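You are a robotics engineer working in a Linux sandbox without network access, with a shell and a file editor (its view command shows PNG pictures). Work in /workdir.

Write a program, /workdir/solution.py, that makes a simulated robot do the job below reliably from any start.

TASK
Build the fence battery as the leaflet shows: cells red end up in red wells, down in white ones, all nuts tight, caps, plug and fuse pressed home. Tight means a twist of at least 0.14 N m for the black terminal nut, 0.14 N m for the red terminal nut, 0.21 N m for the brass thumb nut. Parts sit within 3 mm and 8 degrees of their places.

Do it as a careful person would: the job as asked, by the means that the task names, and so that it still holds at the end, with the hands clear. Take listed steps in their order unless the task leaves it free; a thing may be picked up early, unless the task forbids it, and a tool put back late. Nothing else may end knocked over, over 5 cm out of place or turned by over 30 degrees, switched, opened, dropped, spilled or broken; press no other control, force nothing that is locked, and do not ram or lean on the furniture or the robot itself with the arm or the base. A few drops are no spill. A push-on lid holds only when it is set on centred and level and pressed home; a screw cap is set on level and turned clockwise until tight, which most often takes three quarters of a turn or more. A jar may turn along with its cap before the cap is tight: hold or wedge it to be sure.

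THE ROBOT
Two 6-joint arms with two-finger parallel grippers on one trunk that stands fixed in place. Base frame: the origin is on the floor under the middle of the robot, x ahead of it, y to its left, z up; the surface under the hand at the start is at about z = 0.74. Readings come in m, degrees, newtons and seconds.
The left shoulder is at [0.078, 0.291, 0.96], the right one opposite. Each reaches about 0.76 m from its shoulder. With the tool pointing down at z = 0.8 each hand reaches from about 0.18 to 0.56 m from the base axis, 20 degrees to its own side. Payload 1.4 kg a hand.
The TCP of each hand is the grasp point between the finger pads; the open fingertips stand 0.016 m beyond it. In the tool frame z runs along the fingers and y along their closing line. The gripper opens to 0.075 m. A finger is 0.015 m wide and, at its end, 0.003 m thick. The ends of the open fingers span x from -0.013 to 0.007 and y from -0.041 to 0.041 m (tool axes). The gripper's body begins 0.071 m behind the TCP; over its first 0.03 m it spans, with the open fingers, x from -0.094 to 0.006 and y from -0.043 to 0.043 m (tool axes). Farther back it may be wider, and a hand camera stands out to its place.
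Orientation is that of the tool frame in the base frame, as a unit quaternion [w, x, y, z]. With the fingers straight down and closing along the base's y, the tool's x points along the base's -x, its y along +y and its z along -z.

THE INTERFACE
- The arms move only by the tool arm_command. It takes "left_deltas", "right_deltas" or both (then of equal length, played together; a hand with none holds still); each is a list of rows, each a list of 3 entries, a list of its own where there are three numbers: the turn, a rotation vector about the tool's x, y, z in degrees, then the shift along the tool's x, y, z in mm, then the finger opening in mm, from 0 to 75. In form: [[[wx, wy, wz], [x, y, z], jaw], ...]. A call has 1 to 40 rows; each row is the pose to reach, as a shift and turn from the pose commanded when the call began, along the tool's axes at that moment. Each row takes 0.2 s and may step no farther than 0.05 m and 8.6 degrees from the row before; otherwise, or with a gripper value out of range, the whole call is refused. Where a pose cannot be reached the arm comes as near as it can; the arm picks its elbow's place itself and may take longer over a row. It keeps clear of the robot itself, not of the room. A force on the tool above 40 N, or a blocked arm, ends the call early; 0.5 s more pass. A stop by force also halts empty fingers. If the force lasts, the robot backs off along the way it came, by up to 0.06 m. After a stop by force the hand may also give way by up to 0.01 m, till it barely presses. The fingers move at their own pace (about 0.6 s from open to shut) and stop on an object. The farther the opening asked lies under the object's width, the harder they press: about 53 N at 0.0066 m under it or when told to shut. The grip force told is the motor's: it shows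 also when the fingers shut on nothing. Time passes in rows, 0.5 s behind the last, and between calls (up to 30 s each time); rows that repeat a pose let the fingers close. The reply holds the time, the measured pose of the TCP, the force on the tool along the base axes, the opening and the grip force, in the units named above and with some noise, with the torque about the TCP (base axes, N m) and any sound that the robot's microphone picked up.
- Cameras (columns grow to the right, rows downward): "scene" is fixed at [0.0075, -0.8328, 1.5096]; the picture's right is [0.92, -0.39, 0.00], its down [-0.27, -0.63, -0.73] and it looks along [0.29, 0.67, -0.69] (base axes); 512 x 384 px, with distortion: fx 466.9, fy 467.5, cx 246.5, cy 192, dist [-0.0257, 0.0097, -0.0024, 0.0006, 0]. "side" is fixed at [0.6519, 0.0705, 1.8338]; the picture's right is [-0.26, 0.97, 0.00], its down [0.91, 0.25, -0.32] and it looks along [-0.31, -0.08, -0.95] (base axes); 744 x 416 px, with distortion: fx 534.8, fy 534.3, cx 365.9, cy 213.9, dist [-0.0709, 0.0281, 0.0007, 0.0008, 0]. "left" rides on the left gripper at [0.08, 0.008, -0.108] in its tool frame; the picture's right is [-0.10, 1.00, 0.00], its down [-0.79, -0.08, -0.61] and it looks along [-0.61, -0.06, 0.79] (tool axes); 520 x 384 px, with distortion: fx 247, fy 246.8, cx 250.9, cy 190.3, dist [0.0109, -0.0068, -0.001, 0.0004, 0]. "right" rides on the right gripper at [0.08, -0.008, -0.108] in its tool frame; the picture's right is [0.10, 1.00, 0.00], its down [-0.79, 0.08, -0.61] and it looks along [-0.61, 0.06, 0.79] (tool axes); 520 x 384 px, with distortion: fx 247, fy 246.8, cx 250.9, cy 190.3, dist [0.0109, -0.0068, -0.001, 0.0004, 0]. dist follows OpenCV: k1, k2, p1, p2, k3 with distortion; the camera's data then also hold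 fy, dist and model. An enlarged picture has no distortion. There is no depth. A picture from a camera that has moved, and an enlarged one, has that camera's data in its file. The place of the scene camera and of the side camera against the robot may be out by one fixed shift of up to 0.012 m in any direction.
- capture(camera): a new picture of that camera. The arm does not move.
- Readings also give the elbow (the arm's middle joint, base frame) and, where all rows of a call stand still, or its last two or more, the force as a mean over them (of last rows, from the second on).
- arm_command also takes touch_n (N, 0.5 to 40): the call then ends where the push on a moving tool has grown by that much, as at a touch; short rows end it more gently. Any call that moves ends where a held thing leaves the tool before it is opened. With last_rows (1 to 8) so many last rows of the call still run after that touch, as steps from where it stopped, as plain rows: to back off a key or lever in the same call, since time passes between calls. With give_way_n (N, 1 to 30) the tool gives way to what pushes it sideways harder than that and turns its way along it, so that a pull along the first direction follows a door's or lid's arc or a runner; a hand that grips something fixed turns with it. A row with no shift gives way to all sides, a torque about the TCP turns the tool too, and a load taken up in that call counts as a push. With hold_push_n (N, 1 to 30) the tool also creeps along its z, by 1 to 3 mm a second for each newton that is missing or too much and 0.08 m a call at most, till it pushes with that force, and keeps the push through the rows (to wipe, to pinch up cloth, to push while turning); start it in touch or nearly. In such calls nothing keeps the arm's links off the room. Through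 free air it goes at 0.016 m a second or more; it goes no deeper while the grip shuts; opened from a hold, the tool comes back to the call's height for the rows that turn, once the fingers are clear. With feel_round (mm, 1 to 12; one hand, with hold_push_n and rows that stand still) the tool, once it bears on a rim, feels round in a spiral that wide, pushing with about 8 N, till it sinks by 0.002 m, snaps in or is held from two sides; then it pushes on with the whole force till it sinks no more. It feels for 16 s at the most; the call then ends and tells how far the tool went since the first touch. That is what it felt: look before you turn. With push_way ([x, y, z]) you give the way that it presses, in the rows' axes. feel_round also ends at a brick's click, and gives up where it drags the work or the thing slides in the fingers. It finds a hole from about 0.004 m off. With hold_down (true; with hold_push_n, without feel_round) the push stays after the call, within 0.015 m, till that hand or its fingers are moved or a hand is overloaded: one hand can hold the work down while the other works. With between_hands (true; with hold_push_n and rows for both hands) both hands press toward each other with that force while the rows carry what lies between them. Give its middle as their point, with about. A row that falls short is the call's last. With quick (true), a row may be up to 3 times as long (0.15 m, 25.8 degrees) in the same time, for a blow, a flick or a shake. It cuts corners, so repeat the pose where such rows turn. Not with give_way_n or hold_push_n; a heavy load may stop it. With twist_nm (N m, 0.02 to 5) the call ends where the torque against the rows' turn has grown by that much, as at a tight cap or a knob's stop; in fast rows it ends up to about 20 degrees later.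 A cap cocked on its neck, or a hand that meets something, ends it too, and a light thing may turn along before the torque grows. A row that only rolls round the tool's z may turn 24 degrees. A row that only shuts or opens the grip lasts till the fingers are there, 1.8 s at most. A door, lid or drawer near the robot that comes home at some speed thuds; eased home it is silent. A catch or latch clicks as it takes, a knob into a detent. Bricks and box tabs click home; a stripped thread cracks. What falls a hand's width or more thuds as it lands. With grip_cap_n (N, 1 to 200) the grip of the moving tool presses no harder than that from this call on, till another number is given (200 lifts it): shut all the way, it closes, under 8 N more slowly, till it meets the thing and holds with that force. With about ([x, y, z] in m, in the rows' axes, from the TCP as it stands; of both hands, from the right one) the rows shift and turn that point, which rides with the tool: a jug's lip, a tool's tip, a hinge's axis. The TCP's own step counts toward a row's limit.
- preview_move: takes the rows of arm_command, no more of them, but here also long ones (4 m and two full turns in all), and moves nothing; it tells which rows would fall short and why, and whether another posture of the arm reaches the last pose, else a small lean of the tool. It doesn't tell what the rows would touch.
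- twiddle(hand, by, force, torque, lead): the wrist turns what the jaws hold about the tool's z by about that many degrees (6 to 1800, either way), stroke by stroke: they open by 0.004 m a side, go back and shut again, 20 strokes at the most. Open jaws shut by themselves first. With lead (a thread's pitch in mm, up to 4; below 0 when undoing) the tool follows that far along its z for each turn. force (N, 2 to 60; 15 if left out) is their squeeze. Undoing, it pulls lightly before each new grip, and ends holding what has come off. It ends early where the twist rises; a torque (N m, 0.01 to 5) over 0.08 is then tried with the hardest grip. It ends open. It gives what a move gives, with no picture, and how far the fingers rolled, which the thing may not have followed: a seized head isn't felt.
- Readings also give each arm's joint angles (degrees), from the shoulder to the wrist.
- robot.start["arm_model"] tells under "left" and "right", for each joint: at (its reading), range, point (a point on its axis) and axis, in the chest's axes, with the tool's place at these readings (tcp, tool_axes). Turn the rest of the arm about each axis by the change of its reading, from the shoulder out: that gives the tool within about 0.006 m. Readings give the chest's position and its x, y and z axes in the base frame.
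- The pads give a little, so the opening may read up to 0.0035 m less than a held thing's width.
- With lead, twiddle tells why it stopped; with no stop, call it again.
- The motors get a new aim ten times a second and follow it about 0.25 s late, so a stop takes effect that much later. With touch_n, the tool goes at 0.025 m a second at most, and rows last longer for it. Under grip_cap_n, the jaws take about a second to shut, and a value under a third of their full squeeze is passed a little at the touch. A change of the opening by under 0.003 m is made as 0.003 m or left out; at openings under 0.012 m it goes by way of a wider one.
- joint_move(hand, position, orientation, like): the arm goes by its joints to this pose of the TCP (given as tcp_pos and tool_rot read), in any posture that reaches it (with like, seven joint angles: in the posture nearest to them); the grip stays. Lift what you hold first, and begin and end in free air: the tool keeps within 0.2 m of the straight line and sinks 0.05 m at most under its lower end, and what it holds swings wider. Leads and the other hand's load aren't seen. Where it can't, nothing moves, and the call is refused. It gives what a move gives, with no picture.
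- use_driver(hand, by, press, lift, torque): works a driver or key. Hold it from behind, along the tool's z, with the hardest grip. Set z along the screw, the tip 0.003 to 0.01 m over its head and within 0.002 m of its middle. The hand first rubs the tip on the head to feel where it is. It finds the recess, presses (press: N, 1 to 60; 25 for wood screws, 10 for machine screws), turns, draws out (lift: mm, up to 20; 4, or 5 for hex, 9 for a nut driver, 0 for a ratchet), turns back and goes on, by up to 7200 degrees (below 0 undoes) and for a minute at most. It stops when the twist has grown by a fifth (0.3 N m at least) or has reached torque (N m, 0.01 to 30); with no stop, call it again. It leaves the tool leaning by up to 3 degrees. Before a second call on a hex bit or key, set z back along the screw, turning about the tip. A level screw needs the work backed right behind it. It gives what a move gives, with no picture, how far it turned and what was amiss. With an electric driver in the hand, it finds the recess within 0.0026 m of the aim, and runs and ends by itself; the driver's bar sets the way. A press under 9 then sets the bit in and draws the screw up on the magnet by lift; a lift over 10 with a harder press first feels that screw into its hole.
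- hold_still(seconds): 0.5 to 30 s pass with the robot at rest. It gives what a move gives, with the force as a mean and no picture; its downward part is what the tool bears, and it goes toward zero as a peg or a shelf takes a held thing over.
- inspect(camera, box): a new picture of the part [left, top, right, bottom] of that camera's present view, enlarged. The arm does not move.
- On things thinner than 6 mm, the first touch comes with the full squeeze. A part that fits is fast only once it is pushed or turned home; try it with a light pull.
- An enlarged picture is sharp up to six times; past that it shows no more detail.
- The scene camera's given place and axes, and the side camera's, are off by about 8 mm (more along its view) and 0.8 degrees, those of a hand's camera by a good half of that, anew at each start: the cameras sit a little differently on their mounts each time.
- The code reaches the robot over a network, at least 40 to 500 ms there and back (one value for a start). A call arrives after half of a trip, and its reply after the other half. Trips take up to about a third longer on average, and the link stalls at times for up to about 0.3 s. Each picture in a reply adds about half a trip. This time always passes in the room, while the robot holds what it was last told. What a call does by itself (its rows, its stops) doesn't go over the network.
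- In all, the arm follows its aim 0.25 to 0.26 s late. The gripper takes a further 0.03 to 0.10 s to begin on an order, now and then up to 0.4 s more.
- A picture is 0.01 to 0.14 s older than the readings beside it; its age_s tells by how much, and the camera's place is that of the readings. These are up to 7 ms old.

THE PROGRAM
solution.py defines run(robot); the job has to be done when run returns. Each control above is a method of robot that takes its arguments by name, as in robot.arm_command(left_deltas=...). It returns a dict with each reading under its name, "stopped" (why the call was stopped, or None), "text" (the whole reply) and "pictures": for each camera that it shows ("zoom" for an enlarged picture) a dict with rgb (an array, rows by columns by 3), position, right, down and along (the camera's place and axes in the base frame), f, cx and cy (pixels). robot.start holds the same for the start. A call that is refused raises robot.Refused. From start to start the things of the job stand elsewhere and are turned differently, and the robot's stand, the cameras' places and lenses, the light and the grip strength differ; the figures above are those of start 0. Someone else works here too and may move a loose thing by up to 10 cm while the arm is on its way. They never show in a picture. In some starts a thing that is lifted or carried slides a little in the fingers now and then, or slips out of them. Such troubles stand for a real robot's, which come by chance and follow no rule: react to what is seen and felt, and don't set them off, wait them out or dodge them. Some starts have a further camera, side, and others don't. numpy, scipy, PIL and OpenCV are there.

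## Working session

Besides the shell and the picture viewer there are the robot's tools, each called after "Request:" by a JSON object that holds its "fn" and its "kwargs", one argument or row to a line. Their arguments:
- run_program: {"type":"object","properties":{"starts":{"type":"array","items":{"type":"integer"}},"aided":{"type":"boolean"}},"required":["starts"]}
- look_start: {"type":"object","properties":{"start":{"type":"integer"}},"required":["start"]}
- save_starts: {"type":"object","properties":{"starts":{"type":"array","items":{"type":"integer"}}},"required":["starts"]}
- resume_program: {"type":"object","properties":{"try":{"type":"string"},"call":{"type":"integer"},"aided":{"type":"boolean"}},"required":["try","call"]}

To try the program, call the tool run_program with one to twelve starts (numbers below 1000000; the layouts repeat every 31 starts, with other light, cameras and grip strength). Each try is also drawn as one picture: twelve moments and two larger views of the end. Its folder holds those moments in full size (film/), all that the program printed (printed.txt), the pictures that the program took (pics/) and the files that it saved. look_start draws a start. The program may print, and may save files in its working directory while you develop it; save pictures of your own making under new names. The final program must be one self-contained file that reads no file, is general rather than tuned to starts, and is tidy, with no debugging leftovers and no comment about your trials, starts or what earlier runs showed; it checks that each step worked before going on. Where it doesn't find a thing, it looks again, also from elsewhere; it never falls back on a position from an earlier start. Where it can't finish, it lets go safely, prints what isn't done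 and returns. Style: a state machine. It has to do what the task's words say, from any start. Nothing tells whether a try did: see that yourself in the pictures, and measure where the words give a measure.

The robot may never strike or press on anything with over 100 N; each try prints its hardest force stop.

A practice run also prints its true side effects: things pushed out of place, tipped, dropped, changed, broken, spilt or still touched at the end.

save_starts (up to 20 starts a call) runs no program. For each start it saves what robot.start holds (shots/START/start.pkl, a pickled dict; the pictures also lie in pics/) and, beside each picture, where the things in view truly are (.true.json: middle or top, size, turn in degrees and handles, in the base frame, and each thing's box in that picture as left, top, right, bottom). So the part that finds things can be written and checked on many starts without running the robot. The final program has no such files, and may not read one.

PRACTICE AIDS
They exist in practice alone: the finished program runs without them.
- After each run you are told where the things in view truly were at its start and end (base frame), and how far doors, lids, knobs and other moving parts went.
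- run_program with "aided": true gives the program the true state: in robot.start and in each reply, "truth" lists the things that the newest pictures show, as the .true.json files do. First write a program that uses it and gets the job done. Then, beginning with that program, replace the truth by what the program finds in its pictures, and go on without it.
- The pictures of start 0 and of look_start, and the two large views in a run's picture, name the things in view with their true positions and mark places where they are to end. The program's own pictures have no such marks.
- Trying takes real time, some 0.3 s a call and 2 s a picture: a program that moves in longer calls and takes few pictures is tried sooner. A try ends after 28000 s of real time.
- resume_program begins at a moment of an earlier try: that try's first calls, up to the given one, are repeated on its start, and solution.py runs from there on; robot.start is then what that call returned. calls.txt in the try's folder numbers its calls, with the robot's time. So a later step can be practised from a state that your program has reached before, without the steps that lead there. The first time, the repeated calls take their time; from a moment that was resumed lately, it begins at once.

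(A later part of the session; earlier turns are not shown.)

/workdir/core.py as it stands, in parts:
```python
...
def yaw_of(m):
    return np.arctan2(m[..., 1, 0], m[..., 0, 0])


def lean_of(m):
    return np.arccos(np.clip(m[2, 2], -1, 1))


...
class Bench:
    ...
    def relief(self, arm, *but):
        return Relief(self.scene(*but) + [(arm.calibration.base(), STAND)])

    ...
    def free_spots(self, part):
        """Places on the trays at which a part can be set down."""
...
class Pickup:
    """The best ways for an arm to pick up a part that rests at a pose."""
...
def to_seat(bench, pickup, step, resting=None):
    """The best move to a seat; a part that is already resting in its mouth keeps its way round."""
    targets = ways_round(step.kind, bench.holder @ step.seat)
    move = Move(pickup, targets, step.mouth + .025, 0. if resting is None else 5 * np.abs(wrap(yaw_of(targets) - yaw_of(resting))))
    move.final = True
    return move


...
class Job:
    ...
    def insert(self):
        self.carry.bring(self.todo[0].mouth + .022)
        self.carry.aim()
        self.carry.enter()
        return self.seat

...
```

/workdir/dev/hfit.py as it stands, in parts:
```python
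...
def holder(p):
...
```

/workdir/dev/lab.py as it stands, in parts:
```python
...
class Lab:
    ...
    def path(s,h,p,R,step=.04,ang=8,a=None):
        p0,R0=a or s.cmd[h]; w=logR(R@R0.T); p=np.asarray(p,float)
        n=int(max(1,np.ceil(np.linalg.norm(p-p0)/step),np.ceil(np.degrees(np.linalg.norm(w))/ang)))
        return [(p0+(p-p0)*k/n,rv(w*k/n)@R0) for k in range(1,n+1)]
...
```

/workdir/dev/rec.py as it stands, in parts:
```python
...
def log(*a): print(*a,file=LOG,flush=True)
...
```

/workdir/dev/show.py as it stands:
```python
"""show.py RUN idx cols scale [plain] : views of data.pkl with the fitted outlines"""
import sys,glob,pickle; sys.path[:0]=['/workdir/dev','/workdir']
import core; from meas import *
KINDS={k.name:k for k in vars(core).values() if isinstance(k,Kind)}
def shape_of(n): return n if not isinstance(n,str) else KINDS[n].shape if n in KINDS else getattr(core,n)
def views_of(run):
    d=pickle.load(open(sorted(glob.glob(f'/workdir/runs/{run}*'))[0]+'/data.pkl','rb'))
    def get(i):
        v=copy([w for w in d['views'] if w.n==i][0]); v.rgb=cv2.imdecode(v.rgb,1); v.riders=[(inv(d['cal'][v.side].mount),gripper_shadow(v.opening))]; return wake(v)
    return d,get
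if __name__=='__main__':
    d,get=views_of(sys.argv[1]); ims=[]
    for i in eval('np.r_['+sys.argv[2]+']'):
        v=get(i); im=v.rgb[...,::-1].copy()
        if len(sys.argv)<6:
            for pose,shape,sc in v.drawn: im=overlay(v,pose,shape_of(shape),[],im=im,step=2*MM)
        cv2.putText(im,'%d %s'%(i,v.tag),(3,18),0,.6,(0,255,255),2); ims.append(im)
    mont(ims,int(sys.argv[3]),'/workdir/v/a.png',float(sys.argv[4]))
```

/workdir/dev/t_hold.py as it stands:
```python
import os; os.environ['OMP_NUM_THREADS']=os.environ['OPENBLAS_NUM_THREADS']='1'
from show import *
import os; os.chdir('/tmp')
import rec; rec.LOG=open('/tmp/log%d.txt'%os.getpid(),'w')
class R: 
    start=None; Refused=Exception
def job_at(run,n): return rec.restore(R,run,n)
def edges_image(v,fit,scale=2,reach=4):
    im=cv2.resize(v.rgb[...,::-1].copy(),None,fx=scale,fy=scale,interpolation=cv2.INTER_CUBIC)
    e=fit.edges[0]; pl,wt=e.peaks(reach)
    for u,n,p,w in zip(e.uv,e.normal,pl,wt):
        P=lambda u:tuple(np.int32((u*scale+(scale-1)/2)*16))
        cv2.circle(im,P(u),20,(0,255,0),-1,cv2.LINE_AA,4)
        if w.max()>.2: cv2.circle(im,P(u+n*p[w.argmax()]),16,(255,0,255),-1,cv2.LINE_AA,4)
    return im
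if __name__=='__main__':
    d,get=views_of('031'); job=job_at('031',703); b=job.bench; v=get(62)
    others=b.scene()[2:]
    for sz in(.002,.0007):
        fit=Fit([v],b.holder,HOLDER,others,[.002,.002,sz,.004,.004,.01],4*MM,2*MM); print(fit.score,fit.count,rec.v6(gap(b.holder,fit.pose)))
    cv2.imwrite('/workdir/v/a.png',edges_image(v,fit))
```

```bash
cd /workdir && sed -n 378,410p runs/038_start2/log.txt | cut -c1-170; echo ....; sed -n 945,1000p runs/038_start2/log.txt | cut -c1-170; echo ...; sed -n 995,1012p runs/038_start13/log.txt | cut -c1-170; sed -n 1222,1245p runs/038_start13/log.txt | cut -c1-170; sed -n 228,240p runs/038_start8/log.txt | cut -c1-170
```

```text
  holder 368 0.58 n747 [ 1.   0.2  0.3 -0.   0.   0.2]
  sight 369 0.40 (fit 0.46) [-0.5  0.2  1.4  0.   0.4 -0. ]
  RESTING [-0.5  0.2  0.2  0.1  0.3  0.1]
== choose link plate call 849 t 1264 cpu 79
== approach link plate call 849 t 1264 cpu 79
TROUBLE no arm can take the link plate where it lies
== recover link plate call 849 t 1264 cpu 80
== choose link plate call 849 t 1264 cpu 80
== search link plate call 849 t 1264 cpu 80
  anchor right adrift False [-0.1  0.4  0.   0.   0.   0. ] dt 1.9
  locate link plate scores 0.65 (array([  19., -258.,    8.]), 0) (array([  22., -379.,    8.]), 0)
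  locate cpu 1.1
== choose link plate call 864 t 1280 cpu 81
== approach link plate call 864 t 1280 cpu 81
TROUBLE no arm can take the link plate where it lies
== recover link plate call 864 t 1280 cpu 82
== choose link plate call 864 t 1280 cpu 82
== search link plate call 864 t 1280 cpu 82
  anchor right adrift False [ 0.4  0.1  0.3 -0.  -0.1  0. ] dt 2.6
  locate link plate scores 0.39 0.13 None (array([  22., -379.,    8.]), 0)
  locate cpu 1.2
  locate link plate scores 0.38 0.34 0.15 0.15 0.13 None (array([  22., -379.,    8.]), 0)
  locate cpu 2.2
  anchor left adrift False [-4.4 -4.6 -1.8 -1.1  0.4 -0.2] dt 126.0
  locate link plate scores 0.41 0.31 0.28 0.27 0.27 0.26 None (array([  22., -379.,    8.]), 0)
  locate cpu 3.9
  locate link plate scores 0.38 0.13 0.11 0.03 0.00 (array([  15., -259.,    9.]), 0) (array([  22., -379.,    8.]), 0)
  locate cpu 2.2
== choose link plate call 977 t 1414 cpu 94
== approach link plate call 977 t 1414 cpu 94
  plan link plate right final cost 1.9 tilt 30 open 46 rel 40 head 23>20 sweep 0 hold 6.0
  anchor right adrift False [ 0.2  0.2 -0.4 -0.  -0.1 -0.2] dt 0.8
  sight 432 0.54 (fit 0.55) [ 2.1  2.6 -1.   0.3 -0.3  0. ]
....
  RESTING [ 0.9 -0.4 -0.   0.1  0.7 -0.1]
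== choose white cap call 1521 t 2464 cpu 136
== approach white cap call 1521 t 2464 cpu 136
  plan white cap right final cost 2.5 tilt 30 open 38 rel 32 head -20>50 sweep 0 hold 7.5
  anchor right adrift False [-0.1 -0.9  0.3 -0.  -0.  -0.1] dt 0.8
  sight 630 0.00 (fit 0.02) [ 9.7 -2.9  0.   0.1  0.   0. ]
TROUBLE the white cap is not where it was seen
== recover white cap call 1524 t 2470 cpu 136
  anchor right adrift False [-0.1 -0.  -0.1 -0.   0.   0.1] dt 0.9
  glide [-0.9  0.5 -2.9  0.1  0.4 -0. ] F [-0.3  0.8 -0.4]
== choose white cap call 1527 t 2477 cpu 136
== search white cap call 1527 t 2477 cpu 136
  locate white cap scores 1.03 (array([ -53., -412.,   10.]), 0) (array([  -7., -373.,   10.]), 0)
  locate cpu 0.2
== choose white cap call 1541 t 2491 cpu 137
== approach white cap call 1541 t 2491 cpu 137
  plan white cap right final cost 2.6 tilt 30 open 38 rel 32 head 30>50 sweep 0 hold 7.5
  anchor right adrift False [ 1.8 -0.4  0.8  0.1 -0.6  0.2] dt 0.8
  sight 638 0.70 (fit 0.67) [ 0.3  1.9 -0.1  0.1 -0.   0. ]
== grasp white cap call 1544 t 2494 cpu 137
  glide [-0.3  0.2 -0.8 -0.1  0.  -0. ] F [0.1 0.8 1.1]
  sight 639 0.65 (fit 0.75) [ 0.4  1.3 -0.8  0.   0.1  0. ]
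  shut 16.7 56N [-0.  -0.1  0.  -0.  -0.  -0. ]
  glide [-2.3  1.2 -6.5  0.3  0.7  0.1] F [ 0.  -0.4 -1. ]
  inhand 640 0.65 0.65 n54 [-0.5  0.1  0.2  0.   0.2 -0. ] y 0.1 open 16.7
== insert white cap call 1550 t 2507 cpu 137
  holder 641 0.74 n134 [ 0.1 -1.4  0.3  0.3  0.  -0.4]
  inhand 642 0.67 0.16 n78 [ 0.2  0.  -0.3  0.1  0.1 -0. ] y 0.1 open 16.7
  AIM [-3.3  1.5 25.1 -0.9  0.9  0.5] F [4.2 1.9 0.8]
  holder 643 0.73 n141 [-1.8  2.1  0.3  0.3  0.   0.1]
  inhand 644 0.62 0.21 n81 [ 0.1 -0.  -0.1  0.  -0.  -0. ] y 0.1 open 16.5
  AIM [ 2.3 -2.5 19.  -0.  -0.1 -0.1] F [-2.5 -1.9 -0.2]
  holder 645 0.73 n138 [ 0.8 -0.4  0.5  0.  -0.2  0.4]
  inhand 646 0.58 0.12 n20 [-0.   0.   0.1 -0.1 -0.1  0.1] y 0.1 open 16.5
  AIM [ 1.1  0.7 -0.3  0.3  0.2 -0.2] F [-1.2  0.  -1.2]
== seat white cap call 1562 t 2528 cpu 138
== press white cap call 1563 t 2532 cpu 138
  holder 647 0.72 n140 [-0.8  0.9  0.  -0.1 -0.2  0.2]
  inhand 648 0.58 0.17 n13 [-0.   0.  -0.  -0.1 -0.1  0.1] y 0.1 open 16.5
  AIM [ 1.   0.6 -0.6  0.4  0.  -0. ] F [-4.7 -3.1 -0.4]
    ! 1566 2535.0 stopped in row 12 (right hand): the arm was blocked; the commanded pose is now the measured one []
  PRESS [(array([-0.1, -1.5,  2.5]), False)]
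  holder 649 0.73 n140 [-0.2 -0.9 -0.6 -0.2 -0.2 -0. ]
  inhand 650 0.62 0.19 n49 [-0.1 -0.  -0.   0.  -0.2 -0. ] y 0.1 open 16.5
  AIM [ 1.   0.6 -1.1  0.4 -0.  -0.1] F [-0.1 -1.5  2.5]
  anchor right adrift False [ 0.5  0.4  1.   0.2 -0.1  0. ] dt 1.2
  PULL True [(array([-0. ,  1.9,  1.9]), array([3.2, 1.9, 2.1])), (array([0.6, 1.7, 2.4]), array([-5.7, -2.9, -5.3])), (array([0.1, 1.8, 2. ]), array([ 0.2, -0.8,  0.2]))
== release white cap call 1572 t 2545 cpu 139
  glide [-1.5 -0.5 -6.7 -0.3  0.6  0.1] F [-1.1 -1.1 -1.1]
== check white cap call 1575 t 2551 cpu 139
  holder 651 0.78 n116 [ 1.1  1.5  1.2 -0.  -0.2  0.2]
  sight 652 0.49 (fit 0.49) [ 0.3 -0.3  0.3 -0.7  0.1 -0. ]
  RESTING [ 0.3 -0.3 -0.6  0.   0.1 -0.2]
== choose white cap call 1577 t 2551 cpu 139
== approach white cap call 1577 t 2551 cpu 139
  plan white cap right final cost 2.3 tilt 25 open 38 rel 32 head 20>20 sweep 0 hold 5.0
...
== approach black terminal nut call 1021 t 1891 cpu 105
  plan black terminal nut left via cost 1.9 tilt 22 open 47 rel 41 head -92>-80 sweep 0 hold 9.5
  anchor left adrift False [-3.7 -3.8 -1.6 -0.8  0.  -0.4] dt 1512.9
  anchor left adrift False [ 0.2 -0.   0.  -0.   0.  -0.1] dt 0.7
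  sight 409 0.02 (fit 0.21) [ 1.9  3.5  1.1  2.1  0.1 -5.3]
TROUBLE the black terminal nut is not where it was seen
== recover black terminal nut call 1026 t 1902 cpu 106
  anchor left adrift False [ 0.1 -0.   0.  -0.   0.   0. ] dt 1.0
  glide [-1.1  0.1 -2.1  0.2  0.3 -0. ] F [ 0.3 -0.4 -1.5]
== choose black terminal nut call 1029 t 1909 cpu 106
== search black terminal nut call 1029 t 1909 cpu 106
  locate black terminal nut scores 0.62 0.56 0.56 0.52 0.35 0.25 (array([  1., 390.,   8.]), 0)
  locate cpu 0.5
== choose black terminal nut call 1043 t 1926 cpu 107
== approach black terminal nut call 1043 t 1926 cpu 107
  plan black terminal nut left final cost 0.7 tilt 25 open 47 rel 41 head -20>-60 sweep 0 hold 4.5
  anchor left adrift False [ 1.3 -0.5  0.  -0.1 -0.3 -0.1] dt 0.8
  sight 417 0.71 (fit 0.73) [-0.2 -0.4 -0.8  0.1 -0.  -0. ]
  AIM [-0.3 -0.5 21.4  0.1  0.2 -0.2] F [ 0.3  1.3 -1.1]
  holder 492 0.65 n600 [-0.5 -0.1 -0.5  0.  -0.1  0. ]
  inhand 493 0.65 0.52 n97 [ 0.6 -0.1 -0.5  0.   0.5 -0. ] y 0.1 open 22.3
  AIM [-0.  -0.5  8.9 -0.3  0.5  0.2] F [-1.7 -0.1  0.3]
== seat plug call 1242 t 2321 cpu 121
== press plug call 1243 t 2326 cpu 121
  holder 494 0.65 n562 [ 0.1  0.1 -0.9  0.  -0.1  0.1]
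  inhand 495 0.63 0.63 n94 [ 0.4  0.1 -0.2 -0.1  0.5  0. ] y 0.1 open 22.3
  AIM [-0.1 -0.4  2.6 -0.4  0.4 -0.1] F [-1.4 -1.1  5.8]
    ! 1246 2328.6 None ['right hand out of reach, approached as far as the arm can']
  PRESS [(array([ 0.8,  1.7, 24.9]), False)]
  holder 496 0.16 0.40 n643 [-10.4  -4.7  -5.    0.2   0.   -0.1]
  inhand 497 0.61 0.57 n68 [-0.6  0.1  0.6 -0.1  0.   0. ] y 0.2 open 22.3
  AIM [ 2.   0.9 -0.6 -1.3  2.  -0.1] F [ 0.8  1.7 24.9]
  anchor right adrift False [ 7.5  2.7  5.4  0.8 -1.7 -0.1] dt 1.7
  PULL True [(array([8.1, 3. , 5.8]), array([-0.5, -1. ,  4.4])), (array([8.2, 4. , 6. ]), array([-0.8, -1.6,  2.3])), (array([7.9, 3.3, 5.7]), array([ 0.4, -0.3,  3.6]))
== release plug call 1252 t 2339 cpu 122
  glide [ 1.3 -0.4  0.2  0.1 -0.2  0.2] F [-1.3  0.2 -0.6]
== check plug call 1255 t 2345 cpu 122
  holder 498 0.21 0.60 n547 [10.6  4.1 -0.1  0.1 -0.1 -0.1]
  sight 499 0.43 (fit 0.50) [ 0.2 -0.3  1.4  0.2 -0.5 -0. ]
  RESTING [ 0.2 -0.3  1.6 -0.1  0.1 -0. ]
== choose  call 1257 t 2345 cpu 123
== finish  call 1257 t 2345 cpu 123
== seat cell, red end down call 283 t 455 cpu 38
  holder 125 0.55 n255 [ 0.  -1.3  0.1 -0.1 -0.  -0.5]
  inhand 126 0.64 0.79 n48 [-7.4  0.7  9.4  0.1  0.7 -0.1] y -0.0 open 30.4
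  AIM [ 8.1 -9.1 -3.2 -0.1  0.4  0.3] F [ 2.  -2.4  0.5]
== release cell, red end down call 286 t 459 cpu 39
  glide [ 0.3  0.8 -3.6  0.1  0.1  0.1] F [ 1.7 -0.4 -0.3]
== check cell, red end down call 289 t 466 cpu 39
  holder 127 0.55 n205 [ 0.3  0.   0.7 -0.3  0.   0.1]
  sight 128 0.35 (fit 0.68) [ 0.2  0.6 -1.  -0.  -0.4  0. ]
  RESTING [ 8.  -8.6 -4.7  0.   0.   0.2]
TROUBLE the cell, red end down does not sit in its place
== recover cell, red end down call 291 t 466 cpu 39
  anchor left adrift False [0. 0. 0. 0. 0. 0.] dt 1.2
```

```bash
cd /workdir && for d in runs/038_*; do echo "### $d"; grep -E "plan" $d/log.txt | awk '{for(i=1;i<=NF;i++){if($i=="cost"){c=$(i+1);m=$(i-1);a=$(i-2)};if($i=="tilt")t=$(i+1)}; printf "%s%s:%s/%s/%s/%s ",substr($2,1,4),($2=="cell,"?substr($5,1,1):""),substr(a,1,1),substr(m,1,1),c,t}'; echo; done
```

```text
### runs/038_start1
cellu:r/f/0.5/25 cellu:r/f/1.3/30 cellu:l/f/0.5/20 cellu:l/f/1.7/35 celld:r/f/0.7/15 celld:r/f/0.7/25 celld:r/f/1.6/30 celld:r/f/4.9/20 celld:r/f/2.7/40 link:r/f/0.9/10 link:r/f/0.9/10 bras:r/f/0.7/10 bras:r/t/2.6/10 bras:r/f/0.4/5 bras:r/t/2.7/5 guar:r/f/0.3/16 whit:r/f/0.9/15 whit:r/f/0.9/15 whit:r/f/1.1/25 red:r/f/0.8/25 red:r/t/3.3/20 blac:l/f/0.8/20 blac:r/t/3.7/25 fuse:l/f/0.5/17 plug:r/f/0.3/20 
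### runs/038_start13
cellu:r/f/0.5/20 cellu:r/f/0.7/25 cellu:l/f/0.5/20 cellu:l/f/1.6/35 celld:r/f/0.6/10 celld:r/f/0.6/20 celld:r/f/0.9/25 celld:r/f/2.4/35 link:r/f/1.5/10 link:r/f/1.1/6 link:r/f/1.0/3 link:r/f/1.3/2 link:r/f/0.8/10 bras:r/f/0.5/5 bras:r/t/2.7/5 bras:r/f/0.4/10 bras:r/t/2.7/5 guar:r/f/0.3/11 whit:r/f/1.0/20 whit:r/f/1.6/10 red:r/f/0.8/25 red:r/t/7.3/20 blac:l/v/1.9/22 blac:l/f/0.7/25 blac:l/t/3.8/20 fuse:r/f/0.5/10 plug:r/f/0.5/20 
### runs/038_start15
cellu:r/f/1.7/35 cellu:r/f/2.9/40 cellu:l/f/1.6/35 cellu:l/v/2.4/20 cellu:r/f/0.6/20 celld:r/f/0.7/25 celld:r/f/1.7/30 celld:r/f/3.0/40 celld:l/v/2.7/10 celld:r/f/0.9/25 link:r/f/1.2/15 link:r/f/1.0/10 bras:r/f/0.8/15 bras:r/t/3.0/9 bras:r/f/0.4/10 bras:r/t/2.7/5 guar:r/f/0.4/26 whit:r/f/1.0/15 whit:r/f/1.1/20 red:r/f/1.5/30 red:r/t/3.3/20 blac:l/f/0.9/20 blac:r/t/3.5/25 fuse:r/f/0.5/25 plug:r/v/6.1/21 plug:r/f/0.3/9 plug:r/f/0.3/20 
### runs/038_start16
cellu:l/f/0.7/15 cellu:l/f/2.2/35 cellu:l/f/0.5/20 cellu:l/f/0.5/20 celld:l/f/0.5/20 celld:l/f/1.2/30 celld:l/f/1.2/25 celld:l/f/2.6/30 link:r/f/1.2/25 link:r/f/1.0/10 bras:r/f/0.4/15 bras:r/t/3.1/25 bras:l/t/3.3/25 bras:r/f/0.7/10 bras:r/t/2.6/10 guar:r/f/0.4/15 whit:r/f/1.5/20 whit:r/f/1.2/25 red:l/f/0.7/25 red:r/t/3.5/25 blac:l/f/0.6/15 blac:l/t/3.4/25 fuse:l/f/0.3/16 plug:l/v/4.1/21 plug:l/f/0.4/11 plug:l/f/0.4/15 
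### runs/038_start2
cellu:l/f/3.7/45 cellu:l/v/3.2/25 cellu:r/f/0.7/25 cellu:l/f/0.6/25 cellu:l/f/2.2/40 celld:l/f/2.3/40 celld:l/v/4.0/15 celld:r/f/2.2/30 celld:l/f/2.7/35 celld:l/v/2.7/15 celld:r/f/0.9/25 link:r/f/1.9/30 link:r/f/1.4/25 bras:r/f/1.6/30 bras:r/t/5.1/40 bras:l/t/5.6/45 bras:r/f/0.5/25 bras:r/t/4.0/30 bras:r/t/4.9/25 guar:r/f/2.4/40 whit:r/f/2.5/30 whit:r/f/2.6/30 whit:r/f/2.3/25 red:l/f/2.5/40 red:r/t/3.3/25 blac:l/f/0.6/15 blac:l/t/3.5/25 fuse:l/f/0.5/26 plug:l/f/1.0/30 
### runs/038_start20
cellu:l/f/1.3/30 cellu:l/f/2.4/40 cellu:l/f/0.5/20 cellu:l/f/0.6/25 celld:l/f/0.5/24 celld:l/f/2.7/40 celld:l/f/2.2/30 celld:l/v/2.7/10 celld:r/f/0.9/25 link:r/f/1.0/20 link:r/f/1.0/15 bras:r/f/0.6/15 bras:r/t/3.3/25 bras:r/f/0.4/15 bras:r/t/2.9/5 guar:r/f/0.3/20 whit:r/f/1.7/15 whit:r/f/1.0/20 red:l/f/1.1/30 red:r/t/3.3/25 blac:l/f/0.6/15 blac:l/v/9.6/8 blac:l/v/1.6/46 fuse:l/f/0.4/15 plug:r/f/0.3/20 
### runs/038_start21
cellu:l/f/2.8/40 cellu:l/v/2.2/25 cellu:r/f/0.3/15 cellu:l/f/0.5/25 cellu:l/f/2.2/40 celld:r/f/2.3/35 celld:l/v/2.3/10 celld:r/f/0.5/15 celld:r/f/2.5/0 celld:l/f/3.1/35 celld:l/v/2.6/10 celld:r/f/0.9/20 link:r/f/0.8/20 link:r/f/0.8/15 bras:r/f/0.5/20 bras:r/t/3.6/25 bras:r/f/0.5/15 bras:r/t/3.2/25 guar:r/f/0.3/20 whit:r/f/1.2/20 whit:r/f/1.0/20 red:r/f/2.5/40 red:r/t/3.3/25 blac:l/f/0.7/20 blac:l/t/3.6/25 fuse:l/f/0.5/25 plug:l/v/1.1/46 plug:r/f/0.3/14 
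### runs/038_start23
cellu:l/f/2.8/40 cellu:l/v/3.6/35 cellu:r/f/0.5/20 cellu:l/f/1.4/30 cellu:l/f/2.3/40 celld:l/f/2.7/40 celld:l/v/2.5/25 celld:r/f/0.6/20 celld:l/f/3.4/40 celld:l/v/2.7/17 celld:r/f/0.9/20 link:r/f/0.9/25 link:r/f/3.4/25 link:r/f/1.2/22 bras:r/f/0.5/25 bras:r/t/3.7/30 bras:r/t/4.6/25 bras:r/f/0.4/15 bras:r/t/3.2/25 guar:r/f/1.6/35 whit:r/f/1.2/25 whit:r/f/1.1/25 red:l/f/3.1/45 red:r/t/3.2/25 blac:l/f/0.7/20 blac:l/t/3.6/25 fuse:l/f/0.7/25 plug:r/f/0.3/15 plug:r/f/0.4/15 
### runs/038_start4
cellu:l/f/2.5/40 cellu:l/f/3.4/45 cellu:l/f/0.5/20 cellu:l/f/0.9/25 celld:l/f/1.1/30 celld:l/f/3.3/40 celld:l/f/2.0/30 celld:l/v/2.6/10 celld:r/f/0.9/25 link:r/v/3.4/25 link:l/f/1.0/25 link:r/f/1.0/20 bras:r/f/1.1/30 bras:l/t/4.4/35 bras:r/f/0.5/20 bras:r/t/3.4/25 guar:r/f/0.5/26 whit:r/f/2.2/30 whit:r/f/2.3/20 red:l/f/1.1/25 red:r/t/3.4/25 blac:l/f/0.4/15 blac:l/t/3.4/25 fuse:l/f/0.6/18 plug:l/f/0.4/20 
### runs/038_start8
cellu:l/f/2.2/35 cellu:l/f/3.2/45 cellu:l/f/0.5/25 cellu:l/f/0.6/25 celld:l/f/0.7/25 celld:l/f/2.8/40 celld:r/f/0.6/10 celld:r/f/0.7/5 celld:l/f/2.1/30 celld:l/v/2.6/10 celld:r/f/0.8/20 link:r/f/1.0/20 link:r/f/0.8/10 bras:r/f/0.5/20 bras:r/t/3.3/25 bras:r/f/0.4/10 bras:r/t/2.7/5 guar:r/f/0.4/20 whit:r/f/1.0/20 whit:r/f/1.0/20 red:l/f/1.0/25 red:r/t/3.3/25 blac:l/f/0.7/15 blac:l/t/3.4/25 fuse:l/f/0.4/15 plug:r/f/0.3/15 
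```

```bash
cd /workdir && python3 - <<'E'
import glob,re,collections
R=collections.defaultdict(list)
for f in sorted(glob.glob('runs/038_*/log.txt')):
    st=None
    for l in open(f):
        if l.startswith('=='): st=l.split(' call')[0][3:]
        if 'RESTING' in l and st.startswith('check'): R[st].append(l.split('[')[1].split(']')[0].split()[2])
        if 'TURN' in l and st.startswith('tighten'): R[st].append(l.split()[2]+'/'+l.split()[6])
        if 'PRESS' in l or ('AIM' in l and st.startswith('press')): R[st].append('P' if 'PRESS' in l else l.split('[')[1].split(']')[0].split()[2])
        if 'PULL' in l: R[st].append('|')
for k,v in R.items(): print(k,' '.join(v))
E
cat > /tmp/t.py <<'E'
import sys; sys.path.insert(0,'/workdir/dev')
from t_hold import *
job=job_at('038_start2',849); b=job.bench; part=job.part or [p for p in b.parts if p.kind is PLATE][0]
for p in b.parts:
    if not p.fitted and p.pose is not None: print(p.kind.name,p.pose[:3,3],lean_of(p.pose)/DEG, yaw_of(p.pose)/DEG)
for arm in b.left,b.right:
    rel=b.relief(arm,part); pk=Pickup(arm,rel,PLATE,part.pose); print(arm.side,len(pk.grips),pk.costs[:3],to_seat(b,pk,STEPS[8]).cost)
print(len(b.free_spots(part)))
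E
python3 /tmp/t.py
```

```text
check cell, red end up -1. -1.4 -0.3 -0.8 -1.1 -1.3 -0.1 -0.7 -1.2 -1.4 -0.3 -0.4 -0.5 -0.7 -0.3 -0.7 -0.8 -0.7 -1.1 -0.8 -0.9 -0.2 -0.6 -0.9 -1.3 -0.3 -0.9 -0.7 -1.1 -0.7 -1. -1.1 -0.8 -0.2 -0.8 -1.5 -1.5 -0.1 -0.6
check cell, red end down -0.1 -0.7 -2.5 -0.1 -1.3 0. -0.6 -1.3 -0.4 -0.2 -0.9 -0.7 -0.7 -0.4 -0.7 -1.2 -0.1 -0.8 -0.7 -0.3 0.2 -0.4 -0.7 -0.1 -0. -0.4 -0.2 -1.3 0.8 -0.3 -0.2 -1.4 1.1 -0.6 -0.6 -0.1 -0.4 -0.2 -4.7 -0.1 0.2 0.7
check link plate -0.1 -1. 0.2 -0.2 -0.2 -1. -0.1 -0.8 -0.9 -0.8 -0.2 -0.5 0.2 -0.5 -0.2 -0.8 0.2 0.4 -0.4 -0.5
tighten brass thumb nut -0.5/0.35 -0.5/0.50 -0.4/0.63 -0.3/0.44 -0.5/0.27 -0.2/0.60 -1.0/0.25 -1.0/0.66 -0.8/0.44 -1.2/0.45 -0.9/0.49 -0.4/0.78 -0.2/0.61 -0.4/0.42 -0.3/0.28 -0.9/0.37 -0.4/0.39 -1.3/0.69 -0.3/0.46 -0.6/0.19 -0.5/0.29 -0.5/0.12 -0.4/0.43
check brass thumb nut -0.6 -0.4 -0.3 -0.2 -0.5 -0. -1.2 -0.7 -1.3 -0.9 -0.4 -0.1 -0.5 -0. -0.6 -0.3 -1.3 -0.1 -0.6 -0.4
check guard -0.7 -2.4 -0.7 -1.2 -0. -0.5 -1.8 -0.8 -2.5 -1.4
press white cap -0.6 P -0.7 | 0.4 P -0.7 | 0.5 P -0.9 | -2.8 P -3. | -0.9 P -1.2 | -0.2 P -1.3 | -2.4 P -2.4 | -0.8 P -2. | -0.6 P -1.1 | -0.3 P -0.5 | -0.3 P -0.9 | -0. P -1.2 | -0.6 P -1.7 | -0.9 P -2.5 | -1.2 P -1.9 | -0.7 P -0.9 | -1. P -2.3 | -0.9 P -1.5 | -0.8 P -1.1 | 0.3 P -0.9 |
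check white cap -1.2 -4.3 1.3 -3.8 -0.3 -0.4 -1.4 -1.1 -0.6 0. 0.6 -0.5 -0.8 -0.4 -0.9 -0.7 -0.9 -0. 0.3 -0.2
tighten red terminal nut -0.3/0.52 -1.0/0.60 -0.5/0.42 -0.5/0.64 -0.6/0.42 -0.5/0.64 -0.4/0.31 -5.7/0.42 -0.4/0.39 -0.5/0.59
check red terminal nut -0.7 -0.2 -0.6 -0.5 -0.6 -0.6 -0.5 -0.8 -0.4 -0.6
tighten black terminal nut -0.9/0.46 -0.2/0.62 -0.8/0.38 0.1/0.78 0.2/0.57 0.2/0.72 0.1/0.63 -0.0/0.41 0.1/0.31
check black terminal nut -0.7 -0.3 -1. 0.4 0.4 0.1 -0.1 0.3 0.2
press fuse 4. P -1.9 | 4.5 P -0.8 | 4.5 P -0.9 | 4.9 P -1.2 | 7.7 P -0.7 | 4.8 P -1.8 | 6.6 P -1.3 | 5. P -1.3 | 5.4 P -0.1 | 6.2 P 0.5 |
check fuse -0.2 -0.9 0.1 -0.3 0.7 -0.3 0.1 0.3 -0.1 1.3
press plug 2.7 P 1.2 | 2.6 P -0.6 | 1.9 P 0.9 | 2. P 1. | 2.1 P 0.9 | 2.3 P 0.9 | 1.7 P 0.6 | 1.8 P 0.9 | 2.9 P 1. | 1.7 P 0.6 |
check plug 1.9 1.6 1.4 1.7 1.4 1.7 1.4 1.6 1.6 1.5
link plate [ 0.56 -0.46  0.75] 0.36872097415742516 2.8627571543235226
brass thumb nut [ 0.44 -0.41  0.75] 0.18572437817299858 -1.7175707157354305e-05
brass thumb nut [ 0.46 -0.29  0.75] 0.21662618870308425 -0.00017473549732785593
white cap [ 0.48 -0.49  0.75] 0.08968117634620577 2.7844131702056626e-05
white cap [ 0.45 -0.46  0.75] 0.10398250574608636 1.9984629822453496e-05
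red terminal nut [0.48 0.25 0.75] 0.0811907583014465 -2.8274632746500975e-05
black terminal nut [0.48 0.32 0.75] 0.14632341651707748 -6.795940999148449e-05
fuse [0.48 0.19 0.75] 0.5458582353392325 -0.8943393308172922
plug [0.48 0.13 0.75] 0.08134011267718497 -6.055170553041804e-06Traceback (most recent call last):
  File "/tmp/t.py", line 7, in <module>
    rel=b.relief(arm,part); pk=Pickup(arm,rel,PLATE,part.pose); print(arm.side,len(pk.grips),pk.costs[:3],to_seat(b,pk,STEPS[8]).cost)
                               ~~~~~~^^^^^^^^^^^^^^^^^^^^^^^^^
  File "/workdir/core.py", line 1429, in __init__
    grips, widths, extra = grips_for(kind, pose)
                           ~~~~~~~~~^^^^^^^^^^^^
  File "/workdir/core.py", line 1395, in grips_for
    if lean_of(pose) > 45 * DEG:
       ~~~~~~~^^^^^^
  File "/workdir/core.py", line 90, in lean_of
    return np.arccos(np.clip(m[2, 2], -1, 1))
                             ~^^^^^^
TypeError: 'NoneType' object is not subscriptable
```

```bash
cd /workdir && ls runs/038_start2/ck_84*; sed -i "s/849); b=job.bench; part=job.part or /847); b=job.bench; part= /" /tmp/t.py && cat >> /tmp/t.py <<'E'
print(b.holder[:3,3],[t[0][:3,3] for t in b.trays],b.leaflet[0][0][:3,3])
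E
python3 /tmp/t.py; grep -n "check plug" -A2 runs/038_start{1,4,8}/log.txt | grep sight | cut -c1-80
```

```text
runs/038_start2/ck_841.pkl
runs/038_start2/ck_844.pkl
runs/038_start2/ck_847.pkl
runs/038_start2/ck_849.pkl
cell, red end down [ 0.54 -0.16  0.76] 0.03129306292428503 -39.70254666191848
link plate [ 0.55 -0.34  0.75] 0.054326196114412605 2.8140166269188365
link plate [ 0.56 -0.46  0.75] 0.36872097415742516 2.8627571543235226
brass thumb nut [ 0.44 -0.41  0.75] 0.18572437817299858 -1.7175707157354305e-05
brass thumb nut [ 0.46 -0.29  0.75] 0.21662618870308425 -0.00017473549732785593
white cap [ 0.48 -0.49  0.75] 0.08968117634620577 2.7844131702056626e-05
white cap [ 0.45 -0.46  0.75] 0.10398250574608636 1.9984629822453496e-05
red terminal nut [0.48 0.25 0.75] 0.0811907583014465 -2.8274632746500975e-05
black terminal nut [0.48 0.32 0.75] 0.14632341651707748 -6.795940999148449e-05
fuse [0.48 0.19 0.75] 0.5458582353392325 -0.8943393308172922
plug [0.48 0.13 0.75] 0.08134011267718497 -6.055170553041804e-06
left 0 [] inf
right 150 [0.18 0.21 0.21] inf
30
[ 0.53 -0.08  0.74] [array([ 0.54, -0.4 ,  0.74]), array([0.51, 0.22, 0.74])] [ 0.74 -0.07  0.74]
runs/038_start1/log.txt-1085-  sight 438 0.49 (fit 0.46) [-0.3  0.2  0.7  0.3 -1
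runs/038_start4/log.txt-1183-  sight 457 0.49 (fit 0.51) [-0.1  0.2  0.2 -0.2  0
runs/038_start8/log.txt-1153-  sight 454 0.47 (fit 0.44) [ 0.2  0.2  1.2 -0.  -1
```

```bash
cd /workdir && python3 dev/show.py 038_start4 450:458 4 0.62 plain
```

```text
(no output)
```

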